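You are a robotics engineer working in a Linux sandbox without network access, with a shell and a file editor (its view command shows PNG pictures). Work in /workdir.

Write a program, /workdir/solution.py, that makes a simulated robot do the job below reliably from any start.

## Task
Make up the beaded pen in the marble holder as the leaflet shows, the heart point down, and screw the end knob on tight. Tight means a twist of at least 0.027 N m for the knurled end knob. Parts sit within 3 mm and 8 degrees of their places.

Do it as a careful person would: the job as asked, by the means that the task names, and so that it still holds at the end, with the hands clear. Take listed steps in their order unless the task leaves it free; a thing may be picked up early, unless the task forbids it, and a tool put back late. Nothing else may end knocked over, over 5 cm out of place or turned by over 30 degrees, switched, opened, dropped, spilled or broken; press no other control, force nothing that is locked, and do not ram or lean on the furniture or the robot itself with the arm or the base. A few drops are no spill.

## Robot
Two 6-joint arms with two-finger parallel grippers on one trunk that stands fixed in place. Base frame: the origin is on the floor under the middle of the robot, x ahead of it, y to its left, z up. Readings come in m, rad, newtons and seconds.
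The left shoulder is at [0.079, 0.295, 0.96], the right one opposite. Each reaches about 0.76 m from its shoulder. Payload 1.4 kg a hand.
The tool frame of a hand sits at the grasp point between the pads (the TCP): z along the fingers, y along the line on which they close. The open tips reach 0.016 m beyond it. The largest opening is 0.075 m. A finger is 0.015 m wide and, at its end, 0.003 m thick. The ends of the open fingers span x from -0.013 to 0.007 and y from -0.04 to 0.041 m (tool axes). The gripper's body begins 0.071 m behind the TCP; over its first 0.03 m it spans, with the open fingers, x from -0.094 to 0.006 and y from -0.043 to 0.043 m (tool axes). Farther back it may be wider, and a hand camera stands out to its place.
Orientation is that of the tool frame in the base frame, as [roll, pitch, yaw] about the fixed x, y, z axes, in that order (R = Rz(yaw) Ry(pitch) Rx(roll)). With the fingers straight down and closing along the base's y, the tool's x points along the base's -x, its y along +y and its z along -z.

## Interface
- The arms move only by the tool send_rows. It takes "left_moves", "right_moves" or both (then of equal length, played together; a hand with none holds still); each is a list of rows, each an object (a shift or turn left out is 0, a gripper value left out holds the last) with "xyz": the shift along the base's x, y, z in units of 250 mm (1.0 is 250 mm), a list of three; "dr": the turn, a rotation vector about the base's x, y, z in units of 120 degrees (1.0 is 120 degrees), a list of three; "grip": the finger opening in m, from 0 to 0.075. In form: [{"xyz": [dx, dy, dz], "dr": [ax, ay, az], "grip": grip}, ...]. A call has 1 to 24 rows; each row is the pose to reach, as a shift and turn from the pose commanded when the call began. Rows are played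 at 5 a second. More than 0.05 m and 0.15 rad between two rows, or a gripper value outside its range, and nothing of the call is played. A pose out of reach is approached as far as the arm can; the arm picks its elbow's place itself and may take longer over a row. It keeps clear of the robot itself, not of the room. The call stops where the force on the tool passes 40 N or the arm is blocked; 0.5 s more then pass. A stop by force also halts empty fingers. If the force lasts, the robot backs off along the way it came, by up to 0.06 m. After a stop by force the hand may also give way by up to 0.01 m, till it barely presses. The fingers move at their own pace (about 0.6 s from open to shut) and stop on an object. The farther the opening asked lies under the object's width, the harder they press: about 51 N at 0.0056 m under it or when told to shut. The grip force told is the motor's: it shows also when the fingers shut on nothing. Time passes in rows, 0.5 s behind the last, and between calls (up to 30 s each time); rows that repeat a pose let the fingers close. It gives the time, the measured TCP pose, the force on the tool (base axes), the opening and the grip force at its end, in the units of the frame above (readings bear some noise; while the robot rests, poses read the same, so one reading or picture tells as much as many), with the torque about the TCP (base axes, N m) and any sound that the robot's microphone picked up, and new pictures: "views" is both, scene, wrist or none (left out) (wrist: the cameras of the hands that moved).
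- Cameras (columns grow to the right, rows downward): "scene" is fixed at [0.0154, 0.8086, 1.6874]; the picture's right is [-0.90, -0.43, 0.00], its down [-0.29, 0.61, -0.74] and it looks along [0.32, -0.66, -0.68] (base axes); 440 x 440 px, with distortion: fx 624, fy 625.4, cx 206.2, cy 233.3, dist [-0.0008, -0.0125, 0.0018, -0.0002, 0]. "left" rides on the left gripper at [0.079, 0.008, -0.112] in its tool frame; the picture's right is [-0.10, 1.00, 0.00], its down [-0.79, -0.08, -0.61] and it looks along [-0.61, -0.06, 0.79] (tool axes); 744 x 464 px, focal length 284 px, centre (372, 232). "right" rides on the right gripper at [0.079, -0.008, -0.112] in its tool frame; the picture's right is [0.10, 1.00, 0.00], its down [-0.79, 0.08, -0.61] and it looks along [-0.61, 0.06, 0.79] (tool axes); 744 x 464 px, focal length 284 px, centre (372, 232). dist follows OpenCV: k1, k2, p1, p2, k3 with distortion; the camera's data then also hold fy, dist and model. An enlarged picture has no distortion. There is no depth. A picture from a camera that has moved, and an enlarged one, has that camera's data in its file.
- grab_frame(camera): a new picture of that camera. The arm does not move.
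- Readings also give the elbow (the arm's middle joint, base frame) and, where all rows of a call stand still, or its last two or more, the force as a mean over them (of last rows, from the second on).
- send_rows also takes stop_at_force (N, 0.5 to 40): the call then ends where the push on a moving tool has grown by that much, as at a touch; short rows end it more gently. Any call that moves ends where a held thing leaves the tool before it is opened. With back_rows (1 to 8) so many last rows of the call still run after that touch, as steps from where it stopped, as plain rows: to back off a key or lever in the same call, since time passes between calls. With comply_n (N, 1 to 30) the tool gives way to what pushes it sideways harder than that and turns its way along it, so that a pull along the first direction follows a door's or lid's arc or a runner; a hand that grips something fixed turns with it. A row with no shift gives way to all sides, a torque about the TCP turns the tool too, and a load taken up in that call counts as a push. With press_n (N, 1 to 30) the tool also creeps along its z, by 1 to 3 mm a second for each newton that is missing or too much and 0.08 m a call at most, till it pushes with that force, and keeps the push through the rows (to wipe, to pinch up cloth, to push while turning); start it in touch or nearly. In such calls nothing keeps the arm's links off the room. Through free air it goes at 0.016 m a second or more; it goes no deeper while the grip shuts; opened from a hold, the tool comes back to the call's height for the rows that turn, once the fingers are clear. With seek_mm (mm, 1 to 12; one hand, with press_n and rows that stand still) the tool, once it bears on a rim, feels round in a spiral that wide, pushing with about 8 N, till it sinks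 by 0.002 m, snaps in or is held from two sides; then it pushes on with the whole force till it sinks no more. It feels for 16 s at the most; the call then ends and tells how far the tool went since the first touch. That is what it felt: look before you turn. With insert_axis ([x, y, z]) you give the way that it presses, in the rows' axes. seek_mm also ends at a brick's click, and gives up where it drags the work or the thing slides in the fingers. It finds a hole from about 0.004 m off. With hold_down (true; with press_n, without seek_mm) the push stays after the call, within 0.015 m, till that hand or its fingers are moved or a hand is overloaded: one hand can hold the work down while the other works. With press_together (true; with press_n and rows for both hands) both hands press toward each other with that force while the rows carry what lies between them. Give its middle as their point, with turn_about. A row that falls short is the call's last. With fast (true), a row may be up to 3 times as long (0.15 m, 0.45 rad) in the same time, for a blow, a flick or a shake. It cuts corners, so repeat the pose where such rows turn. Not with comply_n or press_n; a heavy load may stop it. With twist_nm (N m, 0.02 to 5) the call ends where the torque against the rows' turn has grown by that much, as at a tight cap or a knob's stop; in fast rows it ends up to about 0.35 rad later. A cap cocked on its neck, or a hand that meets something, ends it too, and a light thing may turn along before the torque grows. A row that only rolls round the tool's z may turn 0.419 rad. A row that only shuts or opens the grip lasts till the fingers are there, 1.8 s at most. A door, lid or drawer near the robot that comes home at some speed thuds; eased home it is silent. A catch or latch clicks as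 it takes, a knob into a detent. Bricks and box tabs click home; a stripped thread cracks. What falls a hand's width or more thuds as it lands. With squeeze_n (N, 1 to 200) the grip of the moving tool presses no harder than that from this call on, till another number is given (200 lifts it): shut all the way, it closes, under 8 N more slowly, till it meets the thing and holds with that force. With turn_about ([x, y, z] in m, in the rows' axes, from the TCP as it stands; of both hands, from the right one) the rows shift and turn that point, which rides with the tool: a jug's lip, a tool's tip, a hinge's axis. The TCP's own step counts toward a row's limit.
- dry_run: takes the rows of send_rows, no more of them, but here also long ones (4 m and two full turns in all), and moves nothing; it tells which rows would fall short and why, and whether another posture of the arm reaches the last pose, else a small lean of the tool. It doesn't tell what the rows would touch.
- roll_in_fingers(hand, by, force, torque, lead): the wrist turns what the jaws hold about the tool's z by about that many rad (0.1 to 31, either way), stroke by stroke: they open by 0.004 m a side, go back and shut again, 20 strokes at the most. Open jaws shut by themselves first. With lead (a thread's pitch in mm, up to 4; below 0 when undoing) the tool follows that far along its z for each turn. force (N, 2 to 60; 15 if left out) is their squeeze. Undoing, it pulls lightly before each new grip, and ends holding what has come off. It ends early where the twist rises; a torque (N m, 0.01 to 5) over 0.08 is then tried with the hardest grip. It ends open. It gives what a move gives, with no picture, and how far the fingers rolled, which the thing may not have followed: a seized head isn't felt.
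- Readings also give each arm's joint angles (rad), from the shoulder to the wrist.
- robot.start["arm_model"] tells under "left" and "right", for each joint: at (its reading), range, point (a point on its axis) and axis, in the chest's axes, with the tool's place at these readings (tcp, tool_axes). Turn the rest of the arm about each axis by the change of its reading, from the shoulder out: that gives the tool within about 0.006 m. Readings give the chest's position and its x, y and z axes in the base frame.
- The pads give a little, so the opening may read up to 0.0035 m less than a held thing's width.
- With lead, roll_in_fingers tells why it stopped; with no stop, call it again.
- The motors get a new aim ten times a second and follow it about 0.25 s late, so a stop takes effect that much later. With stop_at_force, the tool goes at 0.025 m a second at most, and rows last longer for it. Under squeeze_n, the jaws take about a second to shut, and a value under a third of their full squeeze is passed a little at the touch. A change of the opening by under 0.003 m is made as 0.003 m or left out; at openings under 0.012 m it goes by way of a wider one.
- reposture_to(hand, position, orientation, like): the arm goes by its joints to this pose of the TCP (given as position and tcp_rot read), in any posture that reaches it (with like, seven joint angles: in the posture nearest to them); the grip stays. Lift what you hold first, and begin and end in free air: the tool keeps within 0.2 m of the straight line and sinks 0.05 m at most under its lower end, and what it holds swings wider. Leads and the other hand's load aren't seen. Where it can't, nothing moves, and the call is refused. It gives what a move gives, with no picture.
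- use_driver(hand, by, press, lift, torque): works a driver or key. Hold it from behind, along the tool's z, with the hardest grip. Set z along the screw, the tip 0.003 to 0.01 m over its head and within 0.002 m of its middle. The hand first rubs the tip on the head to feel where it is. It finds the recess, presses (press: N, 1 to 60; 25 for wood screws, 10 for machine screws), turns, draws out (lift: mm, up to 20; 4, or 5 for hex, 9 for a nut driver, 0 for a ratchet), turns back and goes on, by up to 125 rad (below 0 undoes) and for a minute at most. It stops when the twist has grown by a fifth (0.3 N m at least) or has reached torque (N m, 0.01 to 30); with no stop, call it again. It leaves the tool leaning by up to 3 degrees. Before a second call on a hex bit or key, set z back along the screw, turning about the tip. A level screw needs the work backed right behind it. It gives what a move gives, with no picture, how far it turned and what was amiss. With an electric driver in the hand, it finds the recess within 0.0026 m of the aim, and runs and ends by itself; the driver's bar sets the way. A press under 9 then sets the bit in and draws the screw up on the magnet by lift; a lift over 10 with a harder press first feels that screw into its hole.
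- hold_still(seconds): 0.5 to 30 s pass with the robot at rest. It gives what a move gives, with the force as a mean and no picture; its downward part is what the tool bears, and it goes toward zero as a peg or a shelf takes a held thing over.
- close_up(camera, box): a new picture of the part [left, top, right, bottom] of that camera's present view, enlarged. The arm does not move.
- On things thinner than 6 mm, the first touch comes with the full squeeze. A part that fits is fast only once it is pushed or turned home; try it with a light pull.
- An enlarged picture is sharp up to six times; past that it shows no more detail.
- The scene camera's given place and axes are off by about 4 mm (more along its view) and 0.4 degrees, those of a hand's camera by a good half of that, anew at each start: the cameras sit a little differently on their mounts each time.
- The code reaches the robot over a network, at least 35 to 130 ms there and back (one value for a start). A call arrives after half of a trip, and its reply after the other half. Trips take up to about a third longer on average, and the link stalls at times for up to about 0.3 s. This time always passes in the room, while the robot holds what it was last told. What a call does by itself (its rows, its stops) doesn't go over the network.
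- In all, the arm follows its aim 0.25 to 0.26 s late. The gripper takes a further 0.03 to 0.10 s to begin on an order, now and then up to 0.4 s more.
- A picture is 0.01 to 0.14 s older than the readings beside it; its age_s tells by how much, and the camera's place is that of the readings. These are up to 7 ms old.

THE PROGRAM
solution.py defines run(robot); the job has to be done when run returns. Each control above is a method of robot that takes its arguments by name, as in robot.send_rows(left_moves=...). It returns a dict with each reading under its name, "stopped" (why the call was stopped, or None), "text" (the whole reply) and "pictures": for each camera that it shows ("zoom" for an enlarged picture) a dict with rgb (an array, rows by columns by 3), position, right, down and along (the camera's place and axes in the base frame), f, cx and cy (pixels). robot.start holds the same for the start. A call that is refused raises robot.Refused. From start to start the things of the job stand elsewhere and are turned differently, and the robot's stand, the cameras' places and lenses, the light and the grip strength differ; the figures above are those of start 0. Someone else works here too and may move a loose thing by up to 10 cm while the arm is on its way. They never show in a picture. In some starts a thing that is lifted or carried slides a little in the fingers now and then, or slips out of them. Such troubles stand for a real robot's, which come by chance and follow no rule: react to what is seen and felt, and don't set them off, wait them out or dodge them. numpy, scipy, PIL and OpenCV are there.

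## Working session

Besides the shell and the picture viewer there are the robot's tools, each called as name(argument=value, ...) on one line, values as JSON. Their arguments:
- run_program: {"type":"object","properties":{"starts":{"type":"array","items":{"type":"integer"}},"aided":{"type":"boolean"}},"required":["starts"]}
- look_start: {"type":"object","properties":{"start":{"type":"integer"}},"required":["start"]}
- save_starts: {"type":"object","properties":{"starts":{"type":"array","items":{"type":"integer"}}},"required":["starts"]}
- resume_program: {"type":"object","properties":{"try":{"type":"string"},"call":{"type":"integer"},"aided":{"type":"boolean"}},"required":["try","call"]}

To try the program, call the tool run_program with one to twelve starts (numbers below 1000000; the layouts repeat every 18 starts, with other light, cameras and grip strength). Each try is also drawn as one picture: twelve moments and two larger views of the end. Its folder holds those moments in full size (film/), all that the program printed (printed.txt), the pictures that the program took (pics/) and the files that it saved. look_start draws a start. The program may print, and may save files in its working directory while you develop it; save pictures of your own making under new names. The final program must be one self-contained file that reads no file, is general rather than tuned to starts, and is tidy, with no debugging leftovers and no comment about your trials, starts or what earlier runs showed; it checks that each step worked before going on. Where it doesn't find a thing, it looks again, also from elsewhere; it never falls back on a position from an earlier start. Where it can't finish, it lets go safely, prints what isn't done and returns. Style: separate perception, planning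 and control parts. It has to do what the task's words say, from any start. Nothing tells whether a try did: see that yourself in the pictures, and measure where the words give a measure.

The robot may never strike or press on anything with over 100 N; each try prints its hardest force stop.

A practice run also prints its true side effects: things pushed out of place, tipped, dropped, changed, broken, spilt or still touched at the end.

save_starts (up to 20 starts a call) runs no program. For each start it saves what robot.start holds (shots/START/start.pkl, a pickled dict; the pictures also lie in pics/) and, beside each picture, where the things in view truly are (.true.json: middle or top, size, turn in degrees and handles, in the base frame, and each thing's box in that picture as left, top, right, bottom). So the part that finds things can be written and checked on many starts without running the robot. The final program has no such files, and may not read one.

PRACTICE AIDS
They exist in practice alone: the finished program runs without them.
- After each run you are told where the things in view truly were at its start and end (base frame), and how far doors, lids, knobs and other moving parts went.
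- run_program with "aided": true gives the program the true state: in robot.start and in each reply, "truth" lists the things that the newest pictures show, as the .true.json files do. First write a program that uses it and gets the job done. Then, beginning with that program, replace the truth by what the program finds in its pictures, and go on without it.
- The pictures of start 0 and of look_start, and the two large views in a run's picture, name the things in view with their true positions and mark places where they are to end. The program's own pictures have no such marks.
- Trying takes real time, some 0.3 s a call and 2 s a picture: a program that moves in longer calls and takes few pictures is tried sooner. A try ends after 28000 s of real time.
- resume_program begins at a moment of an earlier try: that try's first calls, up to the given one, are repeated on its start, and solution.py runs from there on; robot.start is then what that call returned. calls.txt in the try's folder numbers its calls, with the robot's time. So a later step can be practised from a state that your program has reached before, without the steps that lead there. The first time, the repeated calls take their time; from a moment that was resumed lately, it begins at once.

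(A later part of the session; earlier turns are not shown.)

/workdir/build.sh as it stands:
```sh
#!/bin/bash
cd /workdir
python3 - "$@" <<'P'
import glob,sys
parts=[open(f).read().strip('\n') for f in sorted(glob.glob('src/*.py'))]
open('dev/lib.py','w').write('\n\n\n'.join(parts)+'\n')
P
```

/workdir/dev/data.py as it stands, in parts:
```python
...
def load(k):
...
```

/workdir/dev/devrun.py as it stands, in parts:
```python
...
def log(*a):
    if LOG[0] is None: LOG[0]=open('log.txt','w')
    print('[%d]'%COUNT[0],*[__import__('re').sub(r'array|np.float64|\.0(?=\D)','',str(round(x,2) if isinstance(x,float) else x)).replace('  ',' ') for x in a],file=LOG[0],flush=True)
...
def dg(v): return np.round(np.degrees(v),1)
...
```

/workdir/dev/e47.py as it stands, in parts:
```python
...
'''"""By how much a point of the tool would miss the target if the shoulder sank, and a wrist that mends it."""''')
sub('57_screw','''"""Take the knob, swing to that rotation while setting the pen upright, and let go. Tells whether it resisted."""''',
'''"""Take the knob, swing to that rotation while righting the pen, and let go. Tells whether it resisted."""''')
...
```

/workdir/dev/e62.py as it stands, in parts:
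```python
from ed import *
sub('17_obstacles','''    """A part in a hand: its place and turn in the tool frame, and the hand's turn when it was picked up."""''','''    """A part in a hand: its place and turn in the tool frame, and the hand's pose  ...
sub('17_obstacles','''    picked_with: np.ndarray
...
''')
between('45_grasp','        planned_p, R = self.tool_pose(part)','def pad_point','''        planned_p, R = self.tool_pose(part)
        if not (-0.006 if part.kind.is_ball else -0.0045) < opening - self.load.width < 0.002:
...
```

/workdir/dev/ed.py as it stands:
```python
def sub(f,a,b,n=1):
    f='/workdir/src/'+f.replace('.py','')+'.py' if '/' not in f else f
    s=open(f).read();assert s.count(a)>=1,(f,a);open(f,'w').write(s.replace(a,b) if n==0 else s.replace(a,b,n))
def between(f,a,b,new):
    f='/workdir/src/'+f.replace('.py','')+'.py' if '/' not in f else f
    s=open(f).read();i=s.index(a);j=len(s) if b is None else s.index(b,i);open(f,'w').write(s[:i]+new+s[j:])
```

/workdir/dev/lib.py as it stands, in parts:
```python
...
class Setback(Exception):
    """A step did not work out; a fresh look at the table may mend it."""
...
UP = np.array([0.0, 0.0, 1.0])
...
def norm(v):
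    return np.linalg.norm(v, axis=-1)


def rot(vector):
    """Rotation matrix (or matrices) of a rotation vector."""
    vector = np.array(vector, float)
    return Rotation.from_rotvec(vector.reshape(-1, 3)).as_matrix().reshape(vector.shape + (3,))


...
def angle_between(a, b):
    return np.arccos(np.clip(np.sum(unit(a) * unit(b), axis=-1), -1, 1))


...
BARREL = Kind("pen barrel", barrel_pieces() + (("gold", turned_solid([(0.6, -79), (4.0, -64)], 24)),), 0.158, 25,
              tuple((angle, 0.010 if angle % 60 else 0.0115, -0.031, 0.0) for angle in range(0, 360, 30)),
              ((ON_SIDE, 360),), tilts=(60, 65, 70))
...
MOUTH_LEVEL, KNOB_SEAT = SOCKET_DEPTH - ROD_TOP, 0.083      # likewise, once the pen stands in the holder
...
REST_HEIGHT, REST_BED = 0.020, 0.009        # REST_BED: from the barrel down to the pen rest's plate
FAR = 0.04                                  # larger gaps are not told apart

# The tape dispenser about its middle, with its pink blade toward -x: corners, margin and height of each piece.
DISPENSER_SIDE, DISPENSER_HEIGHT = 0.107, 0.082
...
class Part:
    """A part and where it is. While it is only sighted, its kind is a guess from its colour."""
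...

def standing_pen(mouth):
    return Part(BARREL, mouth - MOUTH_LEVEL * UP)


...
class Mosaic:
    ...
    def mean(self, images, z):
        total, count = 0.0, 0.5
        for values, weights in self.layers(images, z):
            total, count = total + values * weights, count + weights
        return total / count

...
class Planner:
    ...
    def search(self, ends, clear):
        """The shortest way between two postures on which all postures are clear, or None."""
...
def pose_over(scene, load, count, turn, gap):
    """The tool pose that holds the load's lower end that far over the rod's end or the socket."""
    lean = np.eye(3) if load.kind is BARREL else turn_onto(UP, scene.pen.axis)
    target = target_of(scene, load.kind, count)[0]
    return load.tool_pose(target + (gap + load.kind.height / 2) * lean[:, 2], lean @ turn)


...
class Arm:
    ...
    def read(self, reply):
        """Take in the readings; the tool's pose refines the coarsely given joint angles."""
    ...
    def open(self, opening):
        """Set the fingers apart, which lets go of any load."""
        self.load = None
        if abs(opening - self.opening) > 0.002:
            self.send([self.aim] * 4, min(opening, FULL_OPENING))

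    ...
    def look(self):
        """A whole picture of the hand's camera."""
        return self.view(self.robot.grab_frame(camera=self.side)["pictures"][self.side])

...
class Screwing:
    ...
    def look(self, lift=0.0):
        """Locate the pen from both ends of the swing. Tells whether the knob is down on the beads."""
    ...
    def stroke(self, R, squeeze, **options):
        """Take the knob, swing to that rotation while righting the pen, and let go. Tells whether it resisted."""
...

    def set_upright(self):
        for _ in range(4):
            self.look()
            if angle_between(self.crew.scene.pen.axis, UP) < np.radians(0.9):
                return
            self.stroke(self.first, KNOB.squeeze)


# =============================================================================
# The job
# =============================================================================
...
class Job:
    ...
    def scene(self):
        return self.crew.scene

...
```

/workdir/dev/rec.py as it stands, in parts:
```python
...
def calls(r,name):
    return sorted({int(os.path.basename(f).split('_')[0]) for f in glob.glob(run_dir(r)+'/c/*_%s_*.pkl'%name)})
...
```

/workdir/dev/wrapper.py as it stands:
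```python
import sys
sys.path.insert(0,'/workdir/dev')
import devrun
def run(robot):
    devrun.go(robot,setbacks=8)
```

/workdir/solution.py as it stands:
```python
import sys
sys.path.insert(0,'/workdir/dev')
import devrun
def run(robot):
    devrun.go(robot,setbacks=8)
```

```bash
cd /workdir/dev; export OMP_NUM_THREADS=1; cat > q13.py <<'E'
from rec import *
for d in sorted(glob.glob('/workdir/runs/04[2-7]_*')):
    b=os.path.basename(d);r='%d.%s'%(int(b[:3]),b.split('start')[1])
    if not os.path.isdir(d+'/c'): continue
    L=open(d+'/log.txt').read().split('\n')
    k=[i for i,l in enumerate(L) if 'SCREW' in l]
    if not k: continue
    out=[]
    ns_=[n for n in calls(r,'locate_pen') if n>int(L[k[-1]].split(']')[0][1:])]
    import re
    for n in ns_:
        l=[l for l in L if l.startswith('[%d]   pen'%n) or l.startswith('[%d]  pen'%n)]
        if not l: continue
        m=re.search(r'ax\[([^\]]*)\]',l[0]);ax=np.array(m.group(1).split(),float)
        f=sorted(glob.glob(d+'/c/%d_locate_pen_*.pkl'%n))[0];T=pickle.load(open(f,'rb'))[3]
        try:
            kn=np.array(T['knurled end knob'][0]['centre']);h=np.array(T['marble pen holder'][0]['centre'])
        except Exception as e: continue
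        t=dg((kn-h)[:2]/0.158)
        out.append('%s/%s'%(ax,t))
    print(r,' '.join(out[-5:]))
E
python3 q13.py
```

```text
42.65 [0.1 0.1]/[-0.7 -0.4] [0.2 0.1]/[-0.7  0. ] [-0.6 -0.6]/[-1.5 -0.7] [0.1 0.2]/[-0.7  0. ] [-0.2  0.4]/[-1.1  0. ]
42.69 [-0.2  0.3]/[-0.4  0. ] [-0.  -0.1]/[ 0.  -0.4] [-0.1 -0.2]/[-0.4  0. ] [-0.2  0.5]/[-0.4  0.4] [ 0.3 -0.1]/[0.4 0. ]
42.70 [0.4 0.3]/[-0.7 -0.4] [ 1. -0.]/[-0.4  0. ] [0.9 0.6]/[0. 0.] [1.1 0.5]/[0. 0.] [0.4 0.5]/[-0.4 -0.4]
42.71 [ 0.4 -0.4]/[-0.7 -0.7] [1.4 0. ]/[0. 0.] [1.6 0.1]/[0. 0.] [ 1.2 -0.1]/[-0.4 -0.4] [ 0.5 -0.4]/[-0.7 -0.4]
42.74 [-0.7 -0.8]/[-1.5 -1.1] [-1.1  0.3]/[-1.8  0. ] [0.3 0.9]/[-0.4  0.4] [0.8 0.5]/[0. 0.] [0.4 0.4]/[-0.4  0. ]
42.75 [-0.2  0.1]/[-0.7  0.7] [0.2 0. ]/[-0.4  0. ] [ 0.  -0.1]/[-0.4  0. ] [0.4 0.6]/[0.  0.4] [0.6 0.2]/[0.  0.7]
42.77 [-0.5  0.9]/[-1.5  0.4] [-0.4  1.3]/[-1.8  0.7] [-0.2  1. ]/[-1.5  0.4] [-0.2  0.9]/[-1.5  0.4] [-0.2  0.7]/[-1.5  0. ]
42.79 [-0.1 -2.5]/[-0.4 -1.8] [ 0.9 -0.9]/[ 0.4 -0.7] [-0.5  0.5]/[-0.7  0.4] [0.1 1.7]/[-0.4  1.5] [ 0.7 -0.3]/[ 0.  -0.4]
42.81 [0.7 0.3]/[0. 0.] [0.2 0.5]/[-0.4  0. ] [ 0.4 -0.8]/[-0.7 -0.7] [0.8 0.1]/[0. 0.] [0.8 0.5]/[0.  0.4]
42.82 [ 0.8 -0.3]/[0.  0.4] [ 0.9 -0.4]/[0. 0.] [ 1.  -0.6]/[0. 0.] [ 1.  -0.7]/[ 0.  -0.4] [ 1.2 -0.4]/[0.4 0. ]
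42.84 [ 0.2 -0.2]/[-1.1 -0.7] [ 0.1 -0.7]/[-1.1 -0.4] [1.  0.2]/[0. 0.] [1.  0.1]/[0. 0.] [0.6 0.3]/[-0.4  0. ]
43.79 [ 0.9 -0.3]/[0.4 0. ] [0.5 0.2]/[0. 0.] [ 0.9 -0.5]/[0.7 0. ] [-0.1  0.3]/[-0.4  0.4] [0.6 0.1]/[0.4 0. ]
44.72 [0.4 0.1]/[-0.7 -0.4] [0.9 0.2]/[0. 0.] [0.8 0.2]/[0. 0.] [1.  0.1]/[0.  0.4] [0.5 0.6]/[-0.4  0.7]
44.76 [0.  0.1]/[0. 0.] [ 0.3 -0.1]/[ 0.  -0.4] [0.  0.2]/[0. 0.] [0.5 0.1]/[0. 0.] [0.2 0.2]/[0. 0.]
44.78 [ 0.3 -0.8]/[-0.4 -0.4] [-0.2  0. ]/[-0.7  0.4] [ 0.4 -0.5]/[0.  0.4] [ 0.7 -0. ]/[-0.4  0.4] [ 0.1 -0.6]/[0. 0.]
44.80 [1.  0.6]/[0. 0.] [1.1 0.1]/[0. 0.] [0.9 0.5]/[ 0.  -0.4] [1.  0.2]/[0. 0.] [ 0.3 -0.3]/[-1.1  0. ]
44.85 [0.8 0.8]/[0. 0.] [0.8 0.8]/[0.4 0. ] [0.7 0.8]/[0. 0.] [0.6 0.9]/[0. 0.] [ 0.5 -0.2]/[-0.4  0. ]
44.86 [ 0.8 -0.4]/[-0.7 -0.4] [1.4 0. ]/[0. 0.] [1.3 0. ]/[0. 0.] [1.  0.1]/[-0.7  0. ] [0.7 0.1]/[-0.7  0. ]
44.89 [1.4 0.1]/[0. 0.] [ 1.3 -0.1]/[0. 0.] [1.2 0.1]/[0.4 0. ] [0.9 0. ]/[0. 0.] [ 0.9 -0.1]/[0. 0.]
44.92 [-0.  -0.3]/[-0.7 -0.4] [-0.4 -0.5]/[-0.7  0. ] [ 0.6 -0.4]/[0. 0.] [0.7 0.2]/[0.  0.4] [ 0.6 -0.3]/[0. 0.]
44.95 [0.5 0.3]/[-1.1  0.7] [1.2 0.6]/[ 0.  -0.4] [0.8 1. ]/[0.  0.4] [0.7 0.9]/[0.  0.4] [0.7 0.3]/[0.  0.4]
44.97 [ 1.  -0.7]/[0.4 0. ] [ 0.7 -0.6]/[0.4 0.4] [ 0.5 -0.6]/[0.  0.4] [-0.3 -0.1]/[-0.7  0.7] [-0.1  0.2]/[-0.4  0.7]
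45.91 [ 0.4 -0.4]/[0.  0.4] [0.3 0.1]/[-0.4  0.7] [0.1 0.3]/[0. 0.] [ 0.3 -0.4]/[0.  0.4] [0.  0.1]/[0.4 0. ]
47.106 [-0.6 -0.4]/[-1.1 -0.7] [0.9 0.4]/[0. 0.] [ 0.6 -0.1]/[-0.4  0.4] [ 0.9 -0. ]/[ 0.  -0.4] [ 0.7 -0.3]/[-0.4 -0.7]
47.111 [-0.3  0. ]/[-0.7  0. ] [0.1 0.3]/[-0.4  0.4] [0.5 0.4]/[0.  0.4] [0.4 0.3]/[0. 0.] [0.2 0.3]/[0.  0.7]
47.112 [ 0.7 -0.2]/[ 0.  -0.4] [ 0.8 -0.1]/[0. 0.] [0.1 0.3]/[-0.4  0. ] [0.5 0.2]/[0. 0.] [ 0.8 -0.1]/[0. 0.]
47.114 [ 0.3 -0.9]/[ 0.  -0.4] [0.4 0.1]/[-0.4  0.4] [ 0.7 -0.2]/[0. 0.] [0.6 0.1]/[0. 0.] [0.7 0. ]/[0. 0.]
47.115 [ 0.5 -0.8]/[0. 0.] [ 0.2 -0.6]/[-0.4  0. ] [ 0.6 -0.6]/[0. 0.] [ 0.5 -0.6]/[-0.4  0. ] [-0.1 -0.7]/[-0.7  0.4]
47.117 [-0.4 -0.5]/[-1.5 -0.7] [0.8 0.5]/[0. 0.] [0.8 0.6]/[0. 0.] [0.7 0.6]/[0.  0.4] [0.7 0.4]/[-0.4  0. ]
```

```bash
cd /workdir/dev; grep -h "pen \[" ../runs/047_start117/log.txt | cut -c1-190 | sed -n '1~4p'; sed -n 110,201p ../src/20_calib.py
```

```text
[120]  pen [119, 120] pen barrel [505.5 70.5 819.8] ax[-0.9 -0. ] yaw0 T-off [-1.5 4.5 -7.2] yaw -39 tilt 2 [0.83, 0.86]
[168]  pen [165, 166] pen barrel [504.6 70.5 820.4] ax[-0.8 -0.3] yaw0 T-off [-2.4 4.5 -6.6] yaw -39 tilt 2 [0.87, 0.97]
[216]  pen [213, 214] pen barrel [504.3 69.3 819.8] ax[ 0.4 -0.6] yaw0 T-off [-2.7 4.3 -7.2] yaw -39 tilt 2 [0.81, 0.84]
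[237]  pen [236, 237] pen barrel [505.3 68.9 820.1] ax[ 0.3 -0.7] yaw0 T-off [-2.7 3.9 -6.9] yaw -39 tilt 2 [0.67, 0.73]
[282]  pen [279, 280] pen barrel [504.5 68.9 820.4] ax[ 0.8 -0.8] yaw0 T-off [-3.5 3.9 -6.6] yaw -39 tilt 2 [0.91, 0.82]
[322]  pen [319, 320] pen barrel [504.8 69.4 819.6] ax[ 0.4 -0.9] yaw0 T-off [-3.2 4.4 -7.4] yaw -39 tilt 2 [0.69, 0.76]
[362]  pen [359, 360] pen barrel [504.4 68.2 819.3] ax[ 0. -1.3] yaw0 T-off [-2.6 3.2 -7.7] yaw -39 tilt 2 [0.68, 0.73]
[402]  pen [399, 400] pen barrel [505.6 68.6 820.8] ax[ 1.2 -1.8] yaw0 T-off [-2.4 4.6 -6.2] yaw -39 tilt 2 [0.95, 0.86]
[423]  pen [420, 421] pen barrel [504.7 68.6 822.1] ax[ 0.5 -2.4] yaw0 T-off [-3.3 4.6 -5.9] yaw -39 tilt 3 [0.93, 0.84]
[495]  pen [492, 495] pen barrel [504.7 70.3 820.4] ax[-0.3 -0.4] yaw0 T-off [-2.3 4.3 -6.6] yaw -40 tilt 2 [0.83, 0.76]
[672]  pen [669, 672] pen barrel [506.  70.7 820.3] ax[0.8 0.6] yaw0 T-off [-3.  4.7 -6.7] yaw -44 tilt 0 [0.95, 0.81]
    matches = []
    for i, j in itertools.combinations(range(len(views)), 2):
        if min(len(found[i][0]), len(found[j][0])) < 12:
            continue
        ours, theirs = found[i][1], found[j][1]
        distances = np.sum(ours ** 2, 1)[:, None] + np.sum(theirs ** 2, 1) - 2 * ours @ theirs.T
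        best_two = np.partition(distances, 1, axis=1)[:, :2]
        first, second = found[i][0], found[j][0][distances.argmin(1)]
        moved = norm(first - second) > 6                # the gripper stands still in its own camera
        keep = moved & (best_two[:, 0] < 0.5 * best_two[:, 1])
        if keep.sum() < 15:
            continue
        first, second = first[keep], second[keep]
        _, inliers = cv2.findFundamentalMat(first, second, cv2.FM_RANSAC, 1.5, 0.99, 300)
        if inliers is not None and inliers.sum() >= 14:
            keep = inliers.ravel() > 0
            matches.append((i, j, first[keep], second[keep]))
    return matches


def view_twists(view):
    """World twists (shift, turn) of a camera for a change of each joint, of its mount and of the arm's place."""
    _, R, points, axes = view.model.forward(view.joints)
    joints = np.hstack([np.cross(points, axes), axes])
    shifts = np.hstack([view.axes.T, np.zeros((3, 3))])
    turns = np.hstack([np.cross(view.tcp, R.T), R.T])
    return np.vstack([joints, shifts, turns, np.eye(3, 6)]).T


def ray_miss(place_a, rays_a, place_b, rays_b):
    """The angle by which paired rays of two cameras fail to meet."""
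    base = place_b - place_a
    across_a, across_b = np.cross(base, rays_a), np.cross(base, rays_b)
    return np.sum(across_a * rays_b, -1) / np.sqrt(np.sum(across_a ** 2 + across_b ** 2, -1) + 1e-6)


def calibrate(models, views, matches):
    """Fit each arm's joint offsets, place and camera mount so that matched rays meet.

    The fingers stay where they show in their own camera. Each view also gets a small joint error of its own.
    Returns the median miss in pixels.
    """
    arm_spread = np.r_[0.003, 0.02, 0.02, [0.07] * 3, 0.0003, 0.0003, 0.003, [0.004] * 3, 0.02, 0.005, 0.005]
    spread = np.r_[np.tile(arm_spread, len(models)), np.full(6 * len(views), 0.0009)]
    per_arm = len(arm_spread)
    own = per_arm * len(models)
    columns = [np.r_[per_arm * models.index(v.model) + np.arange(per_arm), own + 6 * i + np.arange(6)]
               for i, v in enumerate(views)]
    mounts = [(m.mount_place, m.mount_axes) for m in models]
    readings = [v.joints for v in views]
    nudge = 1e-6
    shifts, turns = nudge * np.eye(7, 3, -1), rot(nudge * np.eye(7, 3, -4))
    x = np.zeros(len(spread))
    for view in views:
        view.update()
    for scale in (30, 20, 12, 8, 5, 3, 2, 1.5, 1, 0.7, 0.5, 0.5, 0.4, 0.4, 0.4, 0.4):
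        twists = [np.hstack([t, t[:, :6]]) for t in map(view_twists, views)]
        normal, gradient, misses = np.diag(spread ** -2.0), x / spread ** 2, []
        for i, j, first, second in matches:
            a, b = views[i], views[j]
            nudged = a.f * ray_miss((turns @ a.place + shifts)[:, None], a.ray(first) @ turns.transpose(0, 2, 1),
                                    b.place, b.ray(second))
            miss, slope = nudged[0], (nudged[1:] - nudged[0]) / nudge
            weight = 1 / (1 + (miss / scale) ** 2) / max(scale, 1.0) ** 2
            relative = np.zeros((6, len(x)))
            relative[:, columns[i]] += twists[i]
            relative[:, columns[j]] -= twists[j]
            normal += relative.T @ ((slope * weight) @ slope.T) @ relative
            gradient += relative.T @ (slope @ (miss * weight))
            misses.append(np.abs(miss))
        x -= np.linalg.solve(normal, gradient)
        for k, (model, (place, axes)) in enumerate(zip(models, mounts)):
            model.offsets, shift, turn, model.shift = np.split(x[per_arm * k:per_arm * (k + 1)].copy(), [6, 9, 12])
            model.mount_place, model.mount_axes = rot(turn) @ (place + axes @ shift), rot(turn) @ axes
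        for i, view in enumerate(views):
            view.joints = readings[i] + x[own + 6 * i:own + 6 * i + 6]
            view.update()
    return float(np.median(np.concatenate(misses)))


def triangulate_features(views, matches):
    """The places of those matched features whose rays meet at a useful angle."""
    cloud = [np.zeros((0, 3))]
    for i, j, first, second in matches:
        a, b = views[i], views[j]
        d1, d2, base = a.ray(first), b.ray(second), b.place - a.place
        across = np.cross(d1, d2)
        sine = np.maximum(norm(across), 1e-6)
        along = np.sum(np.cross(base, d2) * across, 1) / sine ** 2
        good = (sine > 0.15) & (np.abs(across @ base) / sine < 0.001) & (along > 0.1)
        cloud.append(a.place + d1[good] * along[good, None])
    return np.vstack(cloud)
```

```bash
cd /workdir/dev; export OMP_NUM_THREADS=1; cat > q14.py <<'E'
from rec import *
import re
B=[]
for d in sorted(glob.glob('/workdir/runs/04[0-7]_*')):
    b=os.path.basename(d);r='%d.%s'%(int(b[:3]),b.split('start')[1])
    if not os.path.isdir(d+'/c'): continue
    L=open(d+'/log.txt').read().split('\n')
    k=[i for i,l in enumerate(L) if 'SCREW' in l]
    if not k: continue
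    out=[];last='.'
    for l in L[k[-1]:]:
        m=re.match(r'\[(\d+)\]\s+stroke (\d+) (\{.*?\}) (\w+)',l)
        if m: last={'9':'l','16':'T','22':'F'}[m.group(2)]
        m=re.match(r'\[(\d+)\]\s+pen .*ax\[([^\]]*)\]',l)
        if m:
            n=int(m.group(1));ax=np.array(m.group(2).split(),float)
            f=sorted(glob.glob(d+'/c/%d_locate_pen_*.pkl'%n))[0];T=pickle.load(open(f,'rb'))[3]
            try: kn=np.array(T['knurled end knob'][0]['centre']);h=np.array(T['marble pen holder'][0]['centre'])
            except Exception as e: continue
            t=(kn-h)[:2]*1000
            out.append('%s%.0f'%(last,norm(t)));B.append((r,*(ax-np.degrees(t/158))))
    bb=np.array([x[1:] for x in B if x[0]==r])
    print(r,L[k[-1]].split('SCREW')[1][:40],' '.join(out),'bias',np.round(bb.mean(0),1),np.round(bb.std(0),1))
E
python3 q14.py
```

```text
40.47  right 80.1 -19.9 tilt 40.0 .3 T4 T2 T2 T0 F1 bias [0.9 0.3] [0.3 0.1]
40.49  left 31.4 -68.6 tilt 20.0 .1 T1 T2 T2 T0 F0 l2 bias [1.1 0.3] [0.2 0.6]
40.50  left 32.6 -67.4 tilt 10.0 .5 T1 T2 T4 T2 F0 l1 bias [ 1.2 -0.5] [0.2 0.4]
40.51  left 40.0 -60.0 tilt 30.0 .4 T1 T1 T1 T0 F2 bias [-0.1  0.1] [0.2 0.2]
40.52  left 26.4 -73.6 tilt 30.0 .4 T3 T3 T2 T1 F0 bias [0.8 0.1] [0.1 0.3]
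40.53  left 24.0 -76.0 tilt 10.0 .4 T3 T3 T4 T1 F0 l1 bias [ 1.1 -0. ] [0.1 0.1]
41.54  left 44.0 -56.0 tilt 10.0 .5 T1 T1 T1 T0 F0 bias [0.6 0.2] [0.1 0.2]
41.55  left 26.4 -73.6 tilt 30.0 .5 T3 T2 T3 T0 F0 bias [ 0.8 -0.1] [0.3 0.1]
41.57  left 24.0 -76.0 tilt 20.0 .4 T1 T1 T2 T1 F0 bias [ 0.1 -0. ] [0.1 0.3]
41.58  left 28.1 -71.9 tilt 10.0 .5 T1 T0 T0 T0 F1 bias [ 0.7 -0.3] [0.3 0.1]
41.59  left 31.8 -68.2 tilt 40.0 .4 T3 T4 T3 T2 F0 l3 l1 bias [ 1.1 -0.2] [0.3 0.5]
41.60  left 25.3 -74.7 tilt 20.0 .4 T1 T2 T2 T1 F0 bias [ 0.6 -0.2] [0.2 0.2]
41.61  right 78.8 -21.2 tilt 60.0 .6 T1 T1 T2 T0 F1 l3 bias [ 0.4 -0.6] [0.3 0.5]
41.62  left 35.4 -64.6 tilt 20.0 .5 T1 T1 T2 T0 F0 l1 l2 bias [0.8 0.7] [0.3 0.4]
41.63  left 29.6 -70.4 tilt 20.0 .4 T3 T4 T2 T1 F1 bias [1.1 0.4] [0.3 0.5]
41.64  left 22.1 -77.9 tilt 10.0 .5 T2 T2 T1 T1 F1 l1 bias [ 0.9 -0.1] [0.1 0.2]
41.66  left 34.0 -66.0 tilt 10.0 .5 T2 T3 T4 T0 F0 l2 bias [1.  0.5] [0.2 0.3]
42.65  right 80.0 -20.0 tilt 50.0 .4 T2 T2 T4 T2 F3 bias [0.9 0.2] [0.1 0.2]
42.69  left 40.1 -59.9 tilt 40.0 .6 T1 T1 T1 T1 F1 bias [0.1 0.1] [0.1 0.2]
42.70  left 28.1 -71.9 tilt 20.0 .4 T2 T2 T1 T0 F0 l1 bias [1.1 0.5] [0.2 0.3]
42.71  left 24.9 -75.1 tilt 10.0 .2 T2 T2 T3 T0 F0 l1 l2 bias [1.4 0.2] [0.2 0.3]
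42.74  left 27.2 -72.8 tilt 60.0 .5 T5 T5 T5 T1 F0 l1 bias [0.9 0.4] [0.3 0.2]
42.75  left 24.8 -75.2 tilt 30.0 .6 T3 T1 T1 T1 F2 bias [ 0.6 -0.2] [0.2 0.3]
42.77  left 31.7 -68.3 tilt 60.0 .3 T6 T5 T5 T5 T4 F5 l4 l4 l4 bias [1.3 0.7] [0.2 0.2]
42.79  right 78.7 -21.3 tilt 60.0 .5 T2 T2 T4 F1 bias [ 0.4 -0.1] [0.2 0.3]
42.81  left 30.2 -69.8 tilt 30.0 .4 T0 T1 T3 T0 F1 bias [0.9 0. ] [0.2 0.5]
42.82  left 22.4 -77.6 tilt 10.0 .3 T1 T2 T2 T1 F0 l0 l1 l1 bias [ 1.  -0.4] [0.2 0.1]
42.84  left 34.4 -65.6 tilt 10.0 .5 T3 T4 T3 T0 F0 l1 bias [1.2 0.1] [0.2 0.3]
43.79  right 68.5 -11.5 tilt 50.0 .5 l0 l1 l0 l2 T1 F1 bias [ 0.4 -0.2] [0.2 0.3]
44.72  left 44.0 -56.0 tilt 10.0 .3 l1 l1 l2 l0 T0 F1 l2 bias [1.  0.2] [0.1 0.3]
44.76  left 29.5 -70.5 tilt 10.0 .6 l0 l0 l1 l0 T0 F0 bias [0.4 0.1] [0.4 0.3]
44.78  left 25.1 -74.9 tilt 30.0 .6 l1 l1 l2 l1 T1 F0 bias [ 0.6 -0.5] [0.3 0.2]
44.80  left 35.2 -64.8 tilt 20.0 .3 l1 l2 l1 l0 T0 F1 l0 l3 bias [1.  0.3] [0.2 0.4]
44.85  left 31.2 -68.8 tilt 20.0 .4 l2 l4 l1 l0 T1 F0 l0 l1 bias [0.9 0.6] [0.4 0.5]
44.86  left 33.2 -66.8 tilt 10.0 .4 l3 l3 l4 l2 T0 F0 l2 l2 bias [1.6 0.1] [0.2 0.1]
44.89  left 23.5 -76.5 tilt 10.0 .6 l0 l2 l1 l0 T0 F1 l0 l0 bias [0.8 0. ] [0.4 0.1]
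44.92  left 26.8 -73.2 tilt 60.0 .2 l2 l2 l2 l0 T1 F0 bias [ 0.7 -0.2] [0.3 0.2]
44.95  left 31.4 -68.6 tilt 50.0 .3 l3 l3 l4 l1 T1 F1 l1 bias [1.1 0.3] [0.3 0.4]
44.97  right 78.3 -21.7 tilt 60.0 .6 l1 l1 l1 l1 T3 F2 bias [ 0.4 -0.8] [0.1 0.2]
45.91  left 26.8 -73.2 tilt 40.0 .4 l1 l1 l2 l0 T1 F1 bias [ 0.4 -0.4] [0.4 0.4]
47.106  left 26.6 -73.4 tilt 40.0 .4 l2 l3 l4 l0 T1 F1 l2 bias [0.7 0.3] [0.3 0.3]
47.111  left 24.2 -75.8 tilt 30.0 .4 l2 l2 l1 l1 T0 F2 bias [ 0.4 -0. ] [0.2 0.2]
47.112  left 28.1 -71.9 tilt 10.0 .5 l1 l1 l0 l1 T0 F0 bias [0.7 0.2] [0.1 0.2]
47.114  left 25.2 -74.8 tilt 30.0 .4 l1 l1 l1 l0 T0 F0 bias [ 0.7 -0.3] [0.2 0.2]
47.115  right 78.6 -21.4 tilt 60.0 .4 l1 l0 l1 l0 T1 F2 bias [ 0.7 -0.6] [0.2 0.3]
47.117  left 22.4 -77.6 tilt 40.0 .5 l4 l4 l4 l0 T0 F1 l1 bias [1.  0.2] [0.2 0.2]
```

```bash
cd /workdir/dev; export OMP_NUM_THREADS=1; cat > q15.py <<'E'
from rec import *
import re
for d in sorted(glob.glob('/workdir/runs/04[0-7]_*')):
    b=os.path.basename(d);r='%d.%s'%(int(b[:3]),b.split('start')[1])
    if not os.path.isdir(d+'/c'): continue
    L=open(d+'/log.txt').read().split('\n')
    P=[];O=[]
    for l in L:
        m=re.search(r'identify.*-> [a-z ]+ \[([^\]]*)\].*T-off \[([^\]]*)\]',l)
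        if m:
            o=np.array(m.group(2).split(),float)
            if norm(o)<25: P.append(np.array(m.group(1).split(),float));O.append(o)
    P=np.array(P);O=np.array(O)
    A=[]
    for l in L:
        m=re.match(r'\[(\d+)\]\s+pen .*ax\[([^\]]*)\].*tilt (\d+)',l)
        if m and m.group(3)=='0' : A.append(np.array(m.group(2).split(),float))
    if len(P)>5:
        X=np.c_[(P-P.mean(0))[:,:2],np.ones(len(P))]
        c=np.linalg.lstsq(X,O[:,2],rcond=None)[0]
        print(r,'mean off',O.mean(0),'slope deg',np.degrees(c[:2]),'spread',P.std(0)[:2],'ax upright',np.mean(A,0) if A else None,len(A))
E
python3 q15.py
```

```text
40.43 mean off [12.9  1.3 -6.5] slope deg [-0.5  0.9] spread [ 61.2 117.2] ax upright None 0
40.46 mean off [ 0.2 -0.3 -4.7] slope deg [-1.1  0.3] spread [ 64.6 162.3] ax upright None 0
40.47 mean off [-4.4 -4.1 -6.7] slope deg [-1.  -0.5] spread [ 43.1 130.9] ax upright [0.6 0.3] 2
40.49 mean off [ 1.9 -3.7 -8.6] slope deg [-1.4 -0.8] spread [48.4 78.5] ax upright [1.  0.6] 3
40.50 mean off [-9.3 -1.2 -7.8] slope deg [-1.  -0.4] spread [ 60.3 143.5] ax upright [ 0.9 -0.3] 3
40.51 mean off [ 1.1 -0.7 -1.1] slope deg [ 0.5 -0.6] spread [ 61.  132.7] ax upright [ 0.1 -0.2] 3
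40.52 mean off [-0.9 -0.4 -5.7] slope deg [-1.   0.2] spread [ 85.8 133.7] ax upright [0.7 0.6] 2
40.53 mean off [-14.4  -1.7  -4.5] slope deg [-1.4  0.1] spread [72.7 74. ] ax upright [ 1.  -0.1] 3
41.54 mean off [ 4.   2.7 -7. ] slope deg [-1.  -0.1] spread [ 57.  123.4] ax upright [0.6 0.1] 3
41.55 mean off [ 1.5  3.7 -5.1] slope deg [0.2 1.3] spread [ 89.8 135.2] ax upright [ 0.5 -0.2] 2
41.56 mean off [-11.7  -1.3  -7. ] slope deg [-0.8 -0.2] spread [ 62.8 117.9] ax upright None 0
41.57 mean off [-4.6  2.9 -4.7] slope deg [-0.7 -0.1] spread [ 75.9 126.5] ax upright [0.  0.4] 2
41.58 mean off [ 7.2  1.8 -3.6] slope deg [-1.  -0.2] spread [ 62.  109.2] ax upright [ 0.5 -0.2] 4
41.59 mean off [ 1.8 -1.  -5.3] slope deg [-0.5 -0.2] spread [ 74.1 113.2] ax upright [ 1.  -0.4] 13
41.60 mean off [-8.4  3.4 -3.3] slope deg [-0.5  0.2] spread [ 50.6 137.5] ax upright [0.2 0.3] 11
41.61 mean off [12.8  1.  -5.1] slope deg [-0.7  0.5] spread [ 68.7 111.2] ax upright [ 0.1 -0.9] 2
41.62 mean off [-2.6  4.5 -6.3] slope deg [-1.3 -0.2] spread [ 49.7 132.4] ax upright [0.8 0.7] 2
41.63 mean off [-4.4  4.3 -4.3] slope deg [-1.4 -0.3] spread [100.9  81.2] ax upright [1.2 0.1] 8
41.64 mean off [ 0.7 -0.7 -3.5] slope deg [-0.4  0.1] spread [ 70.7 146. ] ax upright [0.8 0.1] 3
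41.66 mean off [ -3.5  -0.8 -11.2] slope deg [-1.1 -0.2] spread [64.3 72.6] ax upright [1.1 0.6] 2
42.65 mean off [-3.9 -3.5 -6.3] slope deg [-1.6 -0.1] spread [ 43.7 132.1] ax upright None 0
42.69 mean off [ 1.1 -0.6 -1.8] slope deg [-0.2 -0.3] spread [ 61.4 132.7] ax upright [-0. -0.] 4
42.70 mean off [-1.3 -0.7 -5.8] slope deg [-0.6 -0. ] spread [ 80.1 121.6] ax upright [0.8 0.4] 4
42.71 mean off [-13.8  -1.8  -5.4] slope deg [-1.7 -0.5] spread [65.7 68.7] ax upright [1.4 0. ] 3
42.73 mean off [ 0.9  3.7 -5.5] slope deg [0.2 1.4] spread [ 96.4 105.3] ax upright None 0
42.74 mean off [-11.   -1.7  -7.4] slope deg [-1.6  0.3] spread [ 63.  108.2] ax upright [0.8 0.5] 1
42.75 mean off [-4.3  3.7 -4.3] slope deg [-1.  -0.2] spread [ 76.1 126.2] ax upright [ 0.3 -0. ] 8
42.77 mean off [ 0.8 -0.2 -7.3] slope deg [-0.8 -0.2] spread [ 68.7 114. ] ax upright None 0
42.79 mean off [13.   1.7 -6.6] slope deg [-0.4  0.8] spread [ 69.2 111.3] ax upright [ 0.7 -0.3] 1
42.81 mean off [-4.4  3.9 -5.5] slope deg [-1.   0.3] spread [99.8 82.4] ax upright [0.8 0.3] 3
42.82 mean off [ 0.3 -0.7 -4.2] slope deg [-0.5 -0. ] spread [ 81.  164.5] ax upright [ 1.2 -0.1] 26
42.84 mean off [-3.4 -1.2 -9.5] slope deg [-0.9 -0.1] spread [54.1 77.7] ax upright [1.  0.2] 2
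44.72 mean off [ 3.5  2.8 -6.4] slope deg [-0.5 -0.2] spread [ 62.8 119. ] ax upright [0.9 0.2] 4
44.76 mean off [ 7.7  1.7 -4.1] slope deg [-1.1 -0. ] spread [ 58.  107.8] ax upright [0.2 0.2] 6
44.78 mean off [-8.   3.6 -3.1] slope deg [-1.   0.3] spread [ 51.2 137.1] ax upright [ 0.4 -0.1] 8
44.80 mean off [-3.9  4.6 -7. ] slope deg [-1.3  0.2] spread [ 49.8 133. ] ax upright [0.9 0.4] 5
44.85 mean off [ 1.1 -3.7 -7.9] slope deg [-1.2 -0.5] spread [64.  89.1] ax upright [0.7 0.8] 5
44.86 mean off [-8.9 -1.  -7.3] slope deg [-0.9 -0.1] spread [ 59.3 156.3] ax upright [1.2 0. ] 3
44.88 mean off [-1.4 -0.9 -6.9] slope deg [-0.9  0. ] spread [ 74.8 110.9] ax upright [1.1 0.6] 9
44.89 mean off [-14.   -2.   -5.7] slope deg [-1.2 -0.6] spread [61.7 67.3] ax upright [1. 0.] 6
44.91 mean off [ 1.4  3.9 -4.2] slope deg [-0.9 -0.1] spread [ 88.4 172.4] ax upright [ 0.4 -0.2] 9
44.92 mean off [-10.5  -0.9  -6.7] slope deg [-1.4 -0.1] spread [ 69.5 108.5] ax upright [0.9 0.1] 24
44.95 mean off [ 1.6  0.3 -8.2] slope deg [-0.9 -0.2] spread [ 76.  112.6] ax upright [1.2 0.6] 1
44.97 mean off [12.6  1.5 -6.8] slope deg [-0.8  0.6] spread [ 67.6 111.9] ax upright [ 0.7 -0.6] 4
47.106 mean off [-1.  -0.4 -6.4] slope deg [-1.1  0.2] spread [ 76.8 128.5] ax upright [0.9 0.2] 2
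47.111 mean off [-3.7  2.6 -4.2] slope deg [-0.5 -0.2] spread [ 75.4 126.5] ax upright [0.5 0.4] 13
47.112 mean off [ 6.8  1.4 -3.2] slope deg [-0.9 -0.1] spread [ 60.9 104.2] ax upright [0.7 0.1] 24
47.114 mean off [-8.5  3.7 -2.6] slope deg [-0.6  0.3] spread [ 49.6 121.4] ax upright [ 0.5 -0. ] 10
47.115 mean off [11.6  1.4 -5.9] slope deg [-1.4 -0.4] spread [ 69.1 111.8] ax upright [ 0.9 -0.2] 15
47.117 mean off [-3.8  4.3 -5.6] slope deg [-1.2 -0.2] spread [102.4  82.1] ax upright [0.8 0.5] 4
```

```bash
cd /workdir/dev; export OMP_NUM_THREADS=1; cat > e63.py <<'E'
from ed import *
sub('17_obstacles','''def standing_pen(mouth):
    return Part(BARREL, mouth - MOUTH_LEVEL * UP)''','''def standing_pen(mouth):
    return Part(BARREL, mouth - MOUTH_LEVEL * PLUMB[:, 2], PLUMB)''')
sub('17_obstacles','''FAR = 0.04                                  # larger gaps are not told apart
''','''FAR = 0.04                                  # larger gaps are not told apart
PLUMB = rot([0, 0.014, 0])                  # to the sagging arms, upright things seem to lean away by this turn
''')
sub('45_grasp','lean = np.eye(3) if load.kind is BARREL else','lean = PLUMB if load.kind is BARREL else')
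between('57_screw','    def set_upright(self):',None,'''    def set_upright(self):
        """If the pen leans, twist it once more: that centres the six-sided barrel in its socket."""
        for _ in range(4):
            if not self.look():
                raise Setback("the knob is not down on the beads")
            if angle_between(self.crew.scene.pen.axis, PLUMB[:, 2]) < np.radians(0.9):
                return
            self.stroke(self.last, self.SQUEEZE, twist_nm=self.TIGHT)
        print("The pen leans a little in its socket.")
''')
E
PYTHONPATH=. python3 e63.py; ../build.sh; grep -h "height" ../runs/04[4-7]*/log.txt | grep -A1 "end knob" | awk '{print $4,$5,$6}' | head -0; python3 - <<'E'
import glob,re
import numpy as np
D=[]
for f in sorted(glob.glob('/workdir/runs/04[0-7]*/log.txt')):
    L=open(f).read().split('\n');seen=False;k=None
    for l in L:
        if 'stroke 22' in l: seen=True
        m=re.search(r'height end knob ([\d.]+)',l)
        if m: k=float(m.group(1))
        m=re.search(r'height green bead ([\d.]+)',l)
        if m and seen: D.append(k-float(m.group(1)))
print(np.sort(np.round(D,1)))
E
```

```text
[16.4 16.4 16.4 16.5 16.5 16.5 16.5 16.5 16.5 16.5 16.5 16.6 16.6 16.6
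 16.6 16.6 16.6 16.6 16.6 16.6 16.6 16.6 16.6 16.6 16.6 16.7 16.7 16.7
 16.7 16.7 16.7 16.7 16.7 16.7 16.7 16.8 16.8 16.8 16.8 16.8 16.8 16.8
 16.8 16.8 16.8 16.8 16.8 16.8 16.8 16.8 16.8 16.9 16.9 16.9 16.9 16.9
 16.9 16.9 16.9 16.9 16.9 16.9 16.9 16.9 16.9 17.  17.  17.  17.  17.1
 17.1 17.1 17.1 17.1 17.3 17.4 17.4 17.4 17.4]
```

```bash
cd /workdir/dev; python3 - <<'E'
import glob,re
import numpy as np
for f in sorted(glob.glob('/workdir/runs/04[2-7]*/log.txt')):
    L=open(f).read().split('\n');D=[];s='';z=None;last='.'
    for l in L:
        if 'SCREW' in l: s=l.split('SCREW')[1];D=[]
        m=re.match(r'\[(\d+)\]\s+stroke (\d+) (\{.*?\}) (\w+)',l)
        if m: last={'9':'l','16':'T','22':'F'}[m.group(2)]
        m=re.search(r'height end knob ([\d.]+)',l)
        if m: k=float(m.group(1))
        m=re.search(r'height green bead ([\d.]+)',l)
        if m and s: D.append('%s%.1f'%(last,k-float(m.group(1))))
    if D: print(f.split('/')[-2],s,' '.join(D))
E
```

```text
042_start65  right 80.0 -20.0 tilt 50.0 .20.0 T19.1 T18.1 T17.1 T17.1 F16.9
042_start69  left 40.1 -59.9 tilt 40.0 .19.8 T19.1 T18.1 T16.8 T16.9 F16.9
042_start70  left 28.1 -71.9 tilt 20.0 .19.8 T18.9 T17.8 T17.2 T16.9 F16.9 l16.8
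042_start71  left 24.9 -75.1 tilt 10.0 .19.7 T18.8 T17.9 T16.8 T16.7 F16.8 l16.7 l16.8
042_start74  left 27.2 -72.8 tilt 60.0 .19.9 T19.0 T18.0 T17.2 T16.8 F16.9 l16.9
042_start75  left 24.8 -75.2 tilt 30.0 .19.6 T19.1 T18.0 T17.0 T17.0 F17.1
042_start77  left 31.7 -68.3 tilt 60.0 .19.8 T19.0 T18.4 T18.2 T17.7 T17.4 F17.4 l17.3 l17.4 l17.4
042_start79  right 78.7 -21.3 tilt 60.0 .19.5 T18.8 T18.0 T17.3 F17.4
042_start81  left 30.2 -69.8 tilt 30.0 .19.7 T18.9 T17.9 T16.9 T16.8 F16.7
042_start82  left 22.4 -77.6 tilt 10.0 .19.4 T18.5 T17.6 T16.6 T16.5 F16.6 l16.5 l16.5 l16.6
042_start84  left 34.4 -65.6 tilt 10.0 .19.8 T18.9 T18.0 T17.0 T16.9 F16.8 l16.9
043_start79  right 68.5 -11.5 tilt 50.0 .20.0 l19.0 l18.2 l17.8 l16.9 T16.8 F16.5
044_start72  left 44.0 -56.0 tilt 10.0 .19.6 l19.0 l18.2 l17.3 l16.9 T17.0 F17.0 l16.9
044_start76  left 29.5 -70.5 tilt 10.0 .19.4 l19.0 l18.0 l17.1 l16.6 T16.5 F16.6
044_start78  left 25.1 -74.9 tilt 30.0 .19.6 l19.1 l18.2 l17.5 l16.9 T17.0 F16.9
044_start80  left 35.2 -64.8 tilt 20.0 .19.7 l18.8 l18.0 l17.2 l16.7 T16.6 F16.6 l16.7 l16.8
044_start85  left 31.2 -68.8 tilt 20.0 .19.7 l18.9 l18.2 l17.3 l16.8 T16.8 F16.7 l16.7 l17.0
044_start86  left 33.2 -66.8 tilt 10.0 .19.6 l18.9 l17.9 l17.2 l16.6 T16.6 F16.8 l16.8 l16.7
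044_start89  left 23.5 -76.5 tilt 10.0 .19.5 l18.7 l17.9 l17.1 l16.6 T16.6 F16.5 l16.6 l16.4
044_start92  left 26.8 -73.2 tilt 60.0 .19.8 l18.9 l18.1 l17.3 l17.0 T16.9 F16.9
044_start95  left 31.4 -68.6 tilt 50.0 .20.0 l19.0 l18.1 l17.4 l16.7 T16.5 F16.5 l16.4
044_start97  right 78.3 -21.7 tilt 60.0 .20.0 l18.8 l17.7 l17.2 l16.9 T16.8 F16.6
045_start91  left 26.8 -73.2 tilt 40.0 .20.0 l19.2 l18.4 l17.2 l16.7 T17.0 F16.8
047_start106  left 26.6 -73.4 tilt 40.0 .19.8 l18.7 l17.9 l17.1 l17.2 T16.8 F17.1 l16.8
047_start111  left 24.2 -75.8 tilt 30.0 .19.8 l19.5 l18.4 l17.5 l17.0 T17.0 F17.1
047_start112  left 28.1 -71.9 tilt 10.0 .19.6 l18.8 l17.9 l17.2 l16.7 T16.6 F16.6
047_start114  left 25.2 -74.8 tilt 30.0 .19.7 l19.1 l18.4 l17.6 l17.0 T17.1 F17.0
047_start115  right 78.6 -21.4 tilt 60.0 .19.6 l18.9 l18.0 l17.4 l17.0 T16.9 F16.7
047_start117  left 22.4 -77.6 tilt 40.0 .19.8 l19.0 l18.0 l17.0 l16.7 T16.8 F16.8 l16.6
```

```bash
cd /workdir; ./build.sh; cp dev/wrapper.py solution.py; python3 -m pyflakes dev/lib.py 2>/dev/null; awk 'length>120' dev/lib.py
```

```text
(no output)
```

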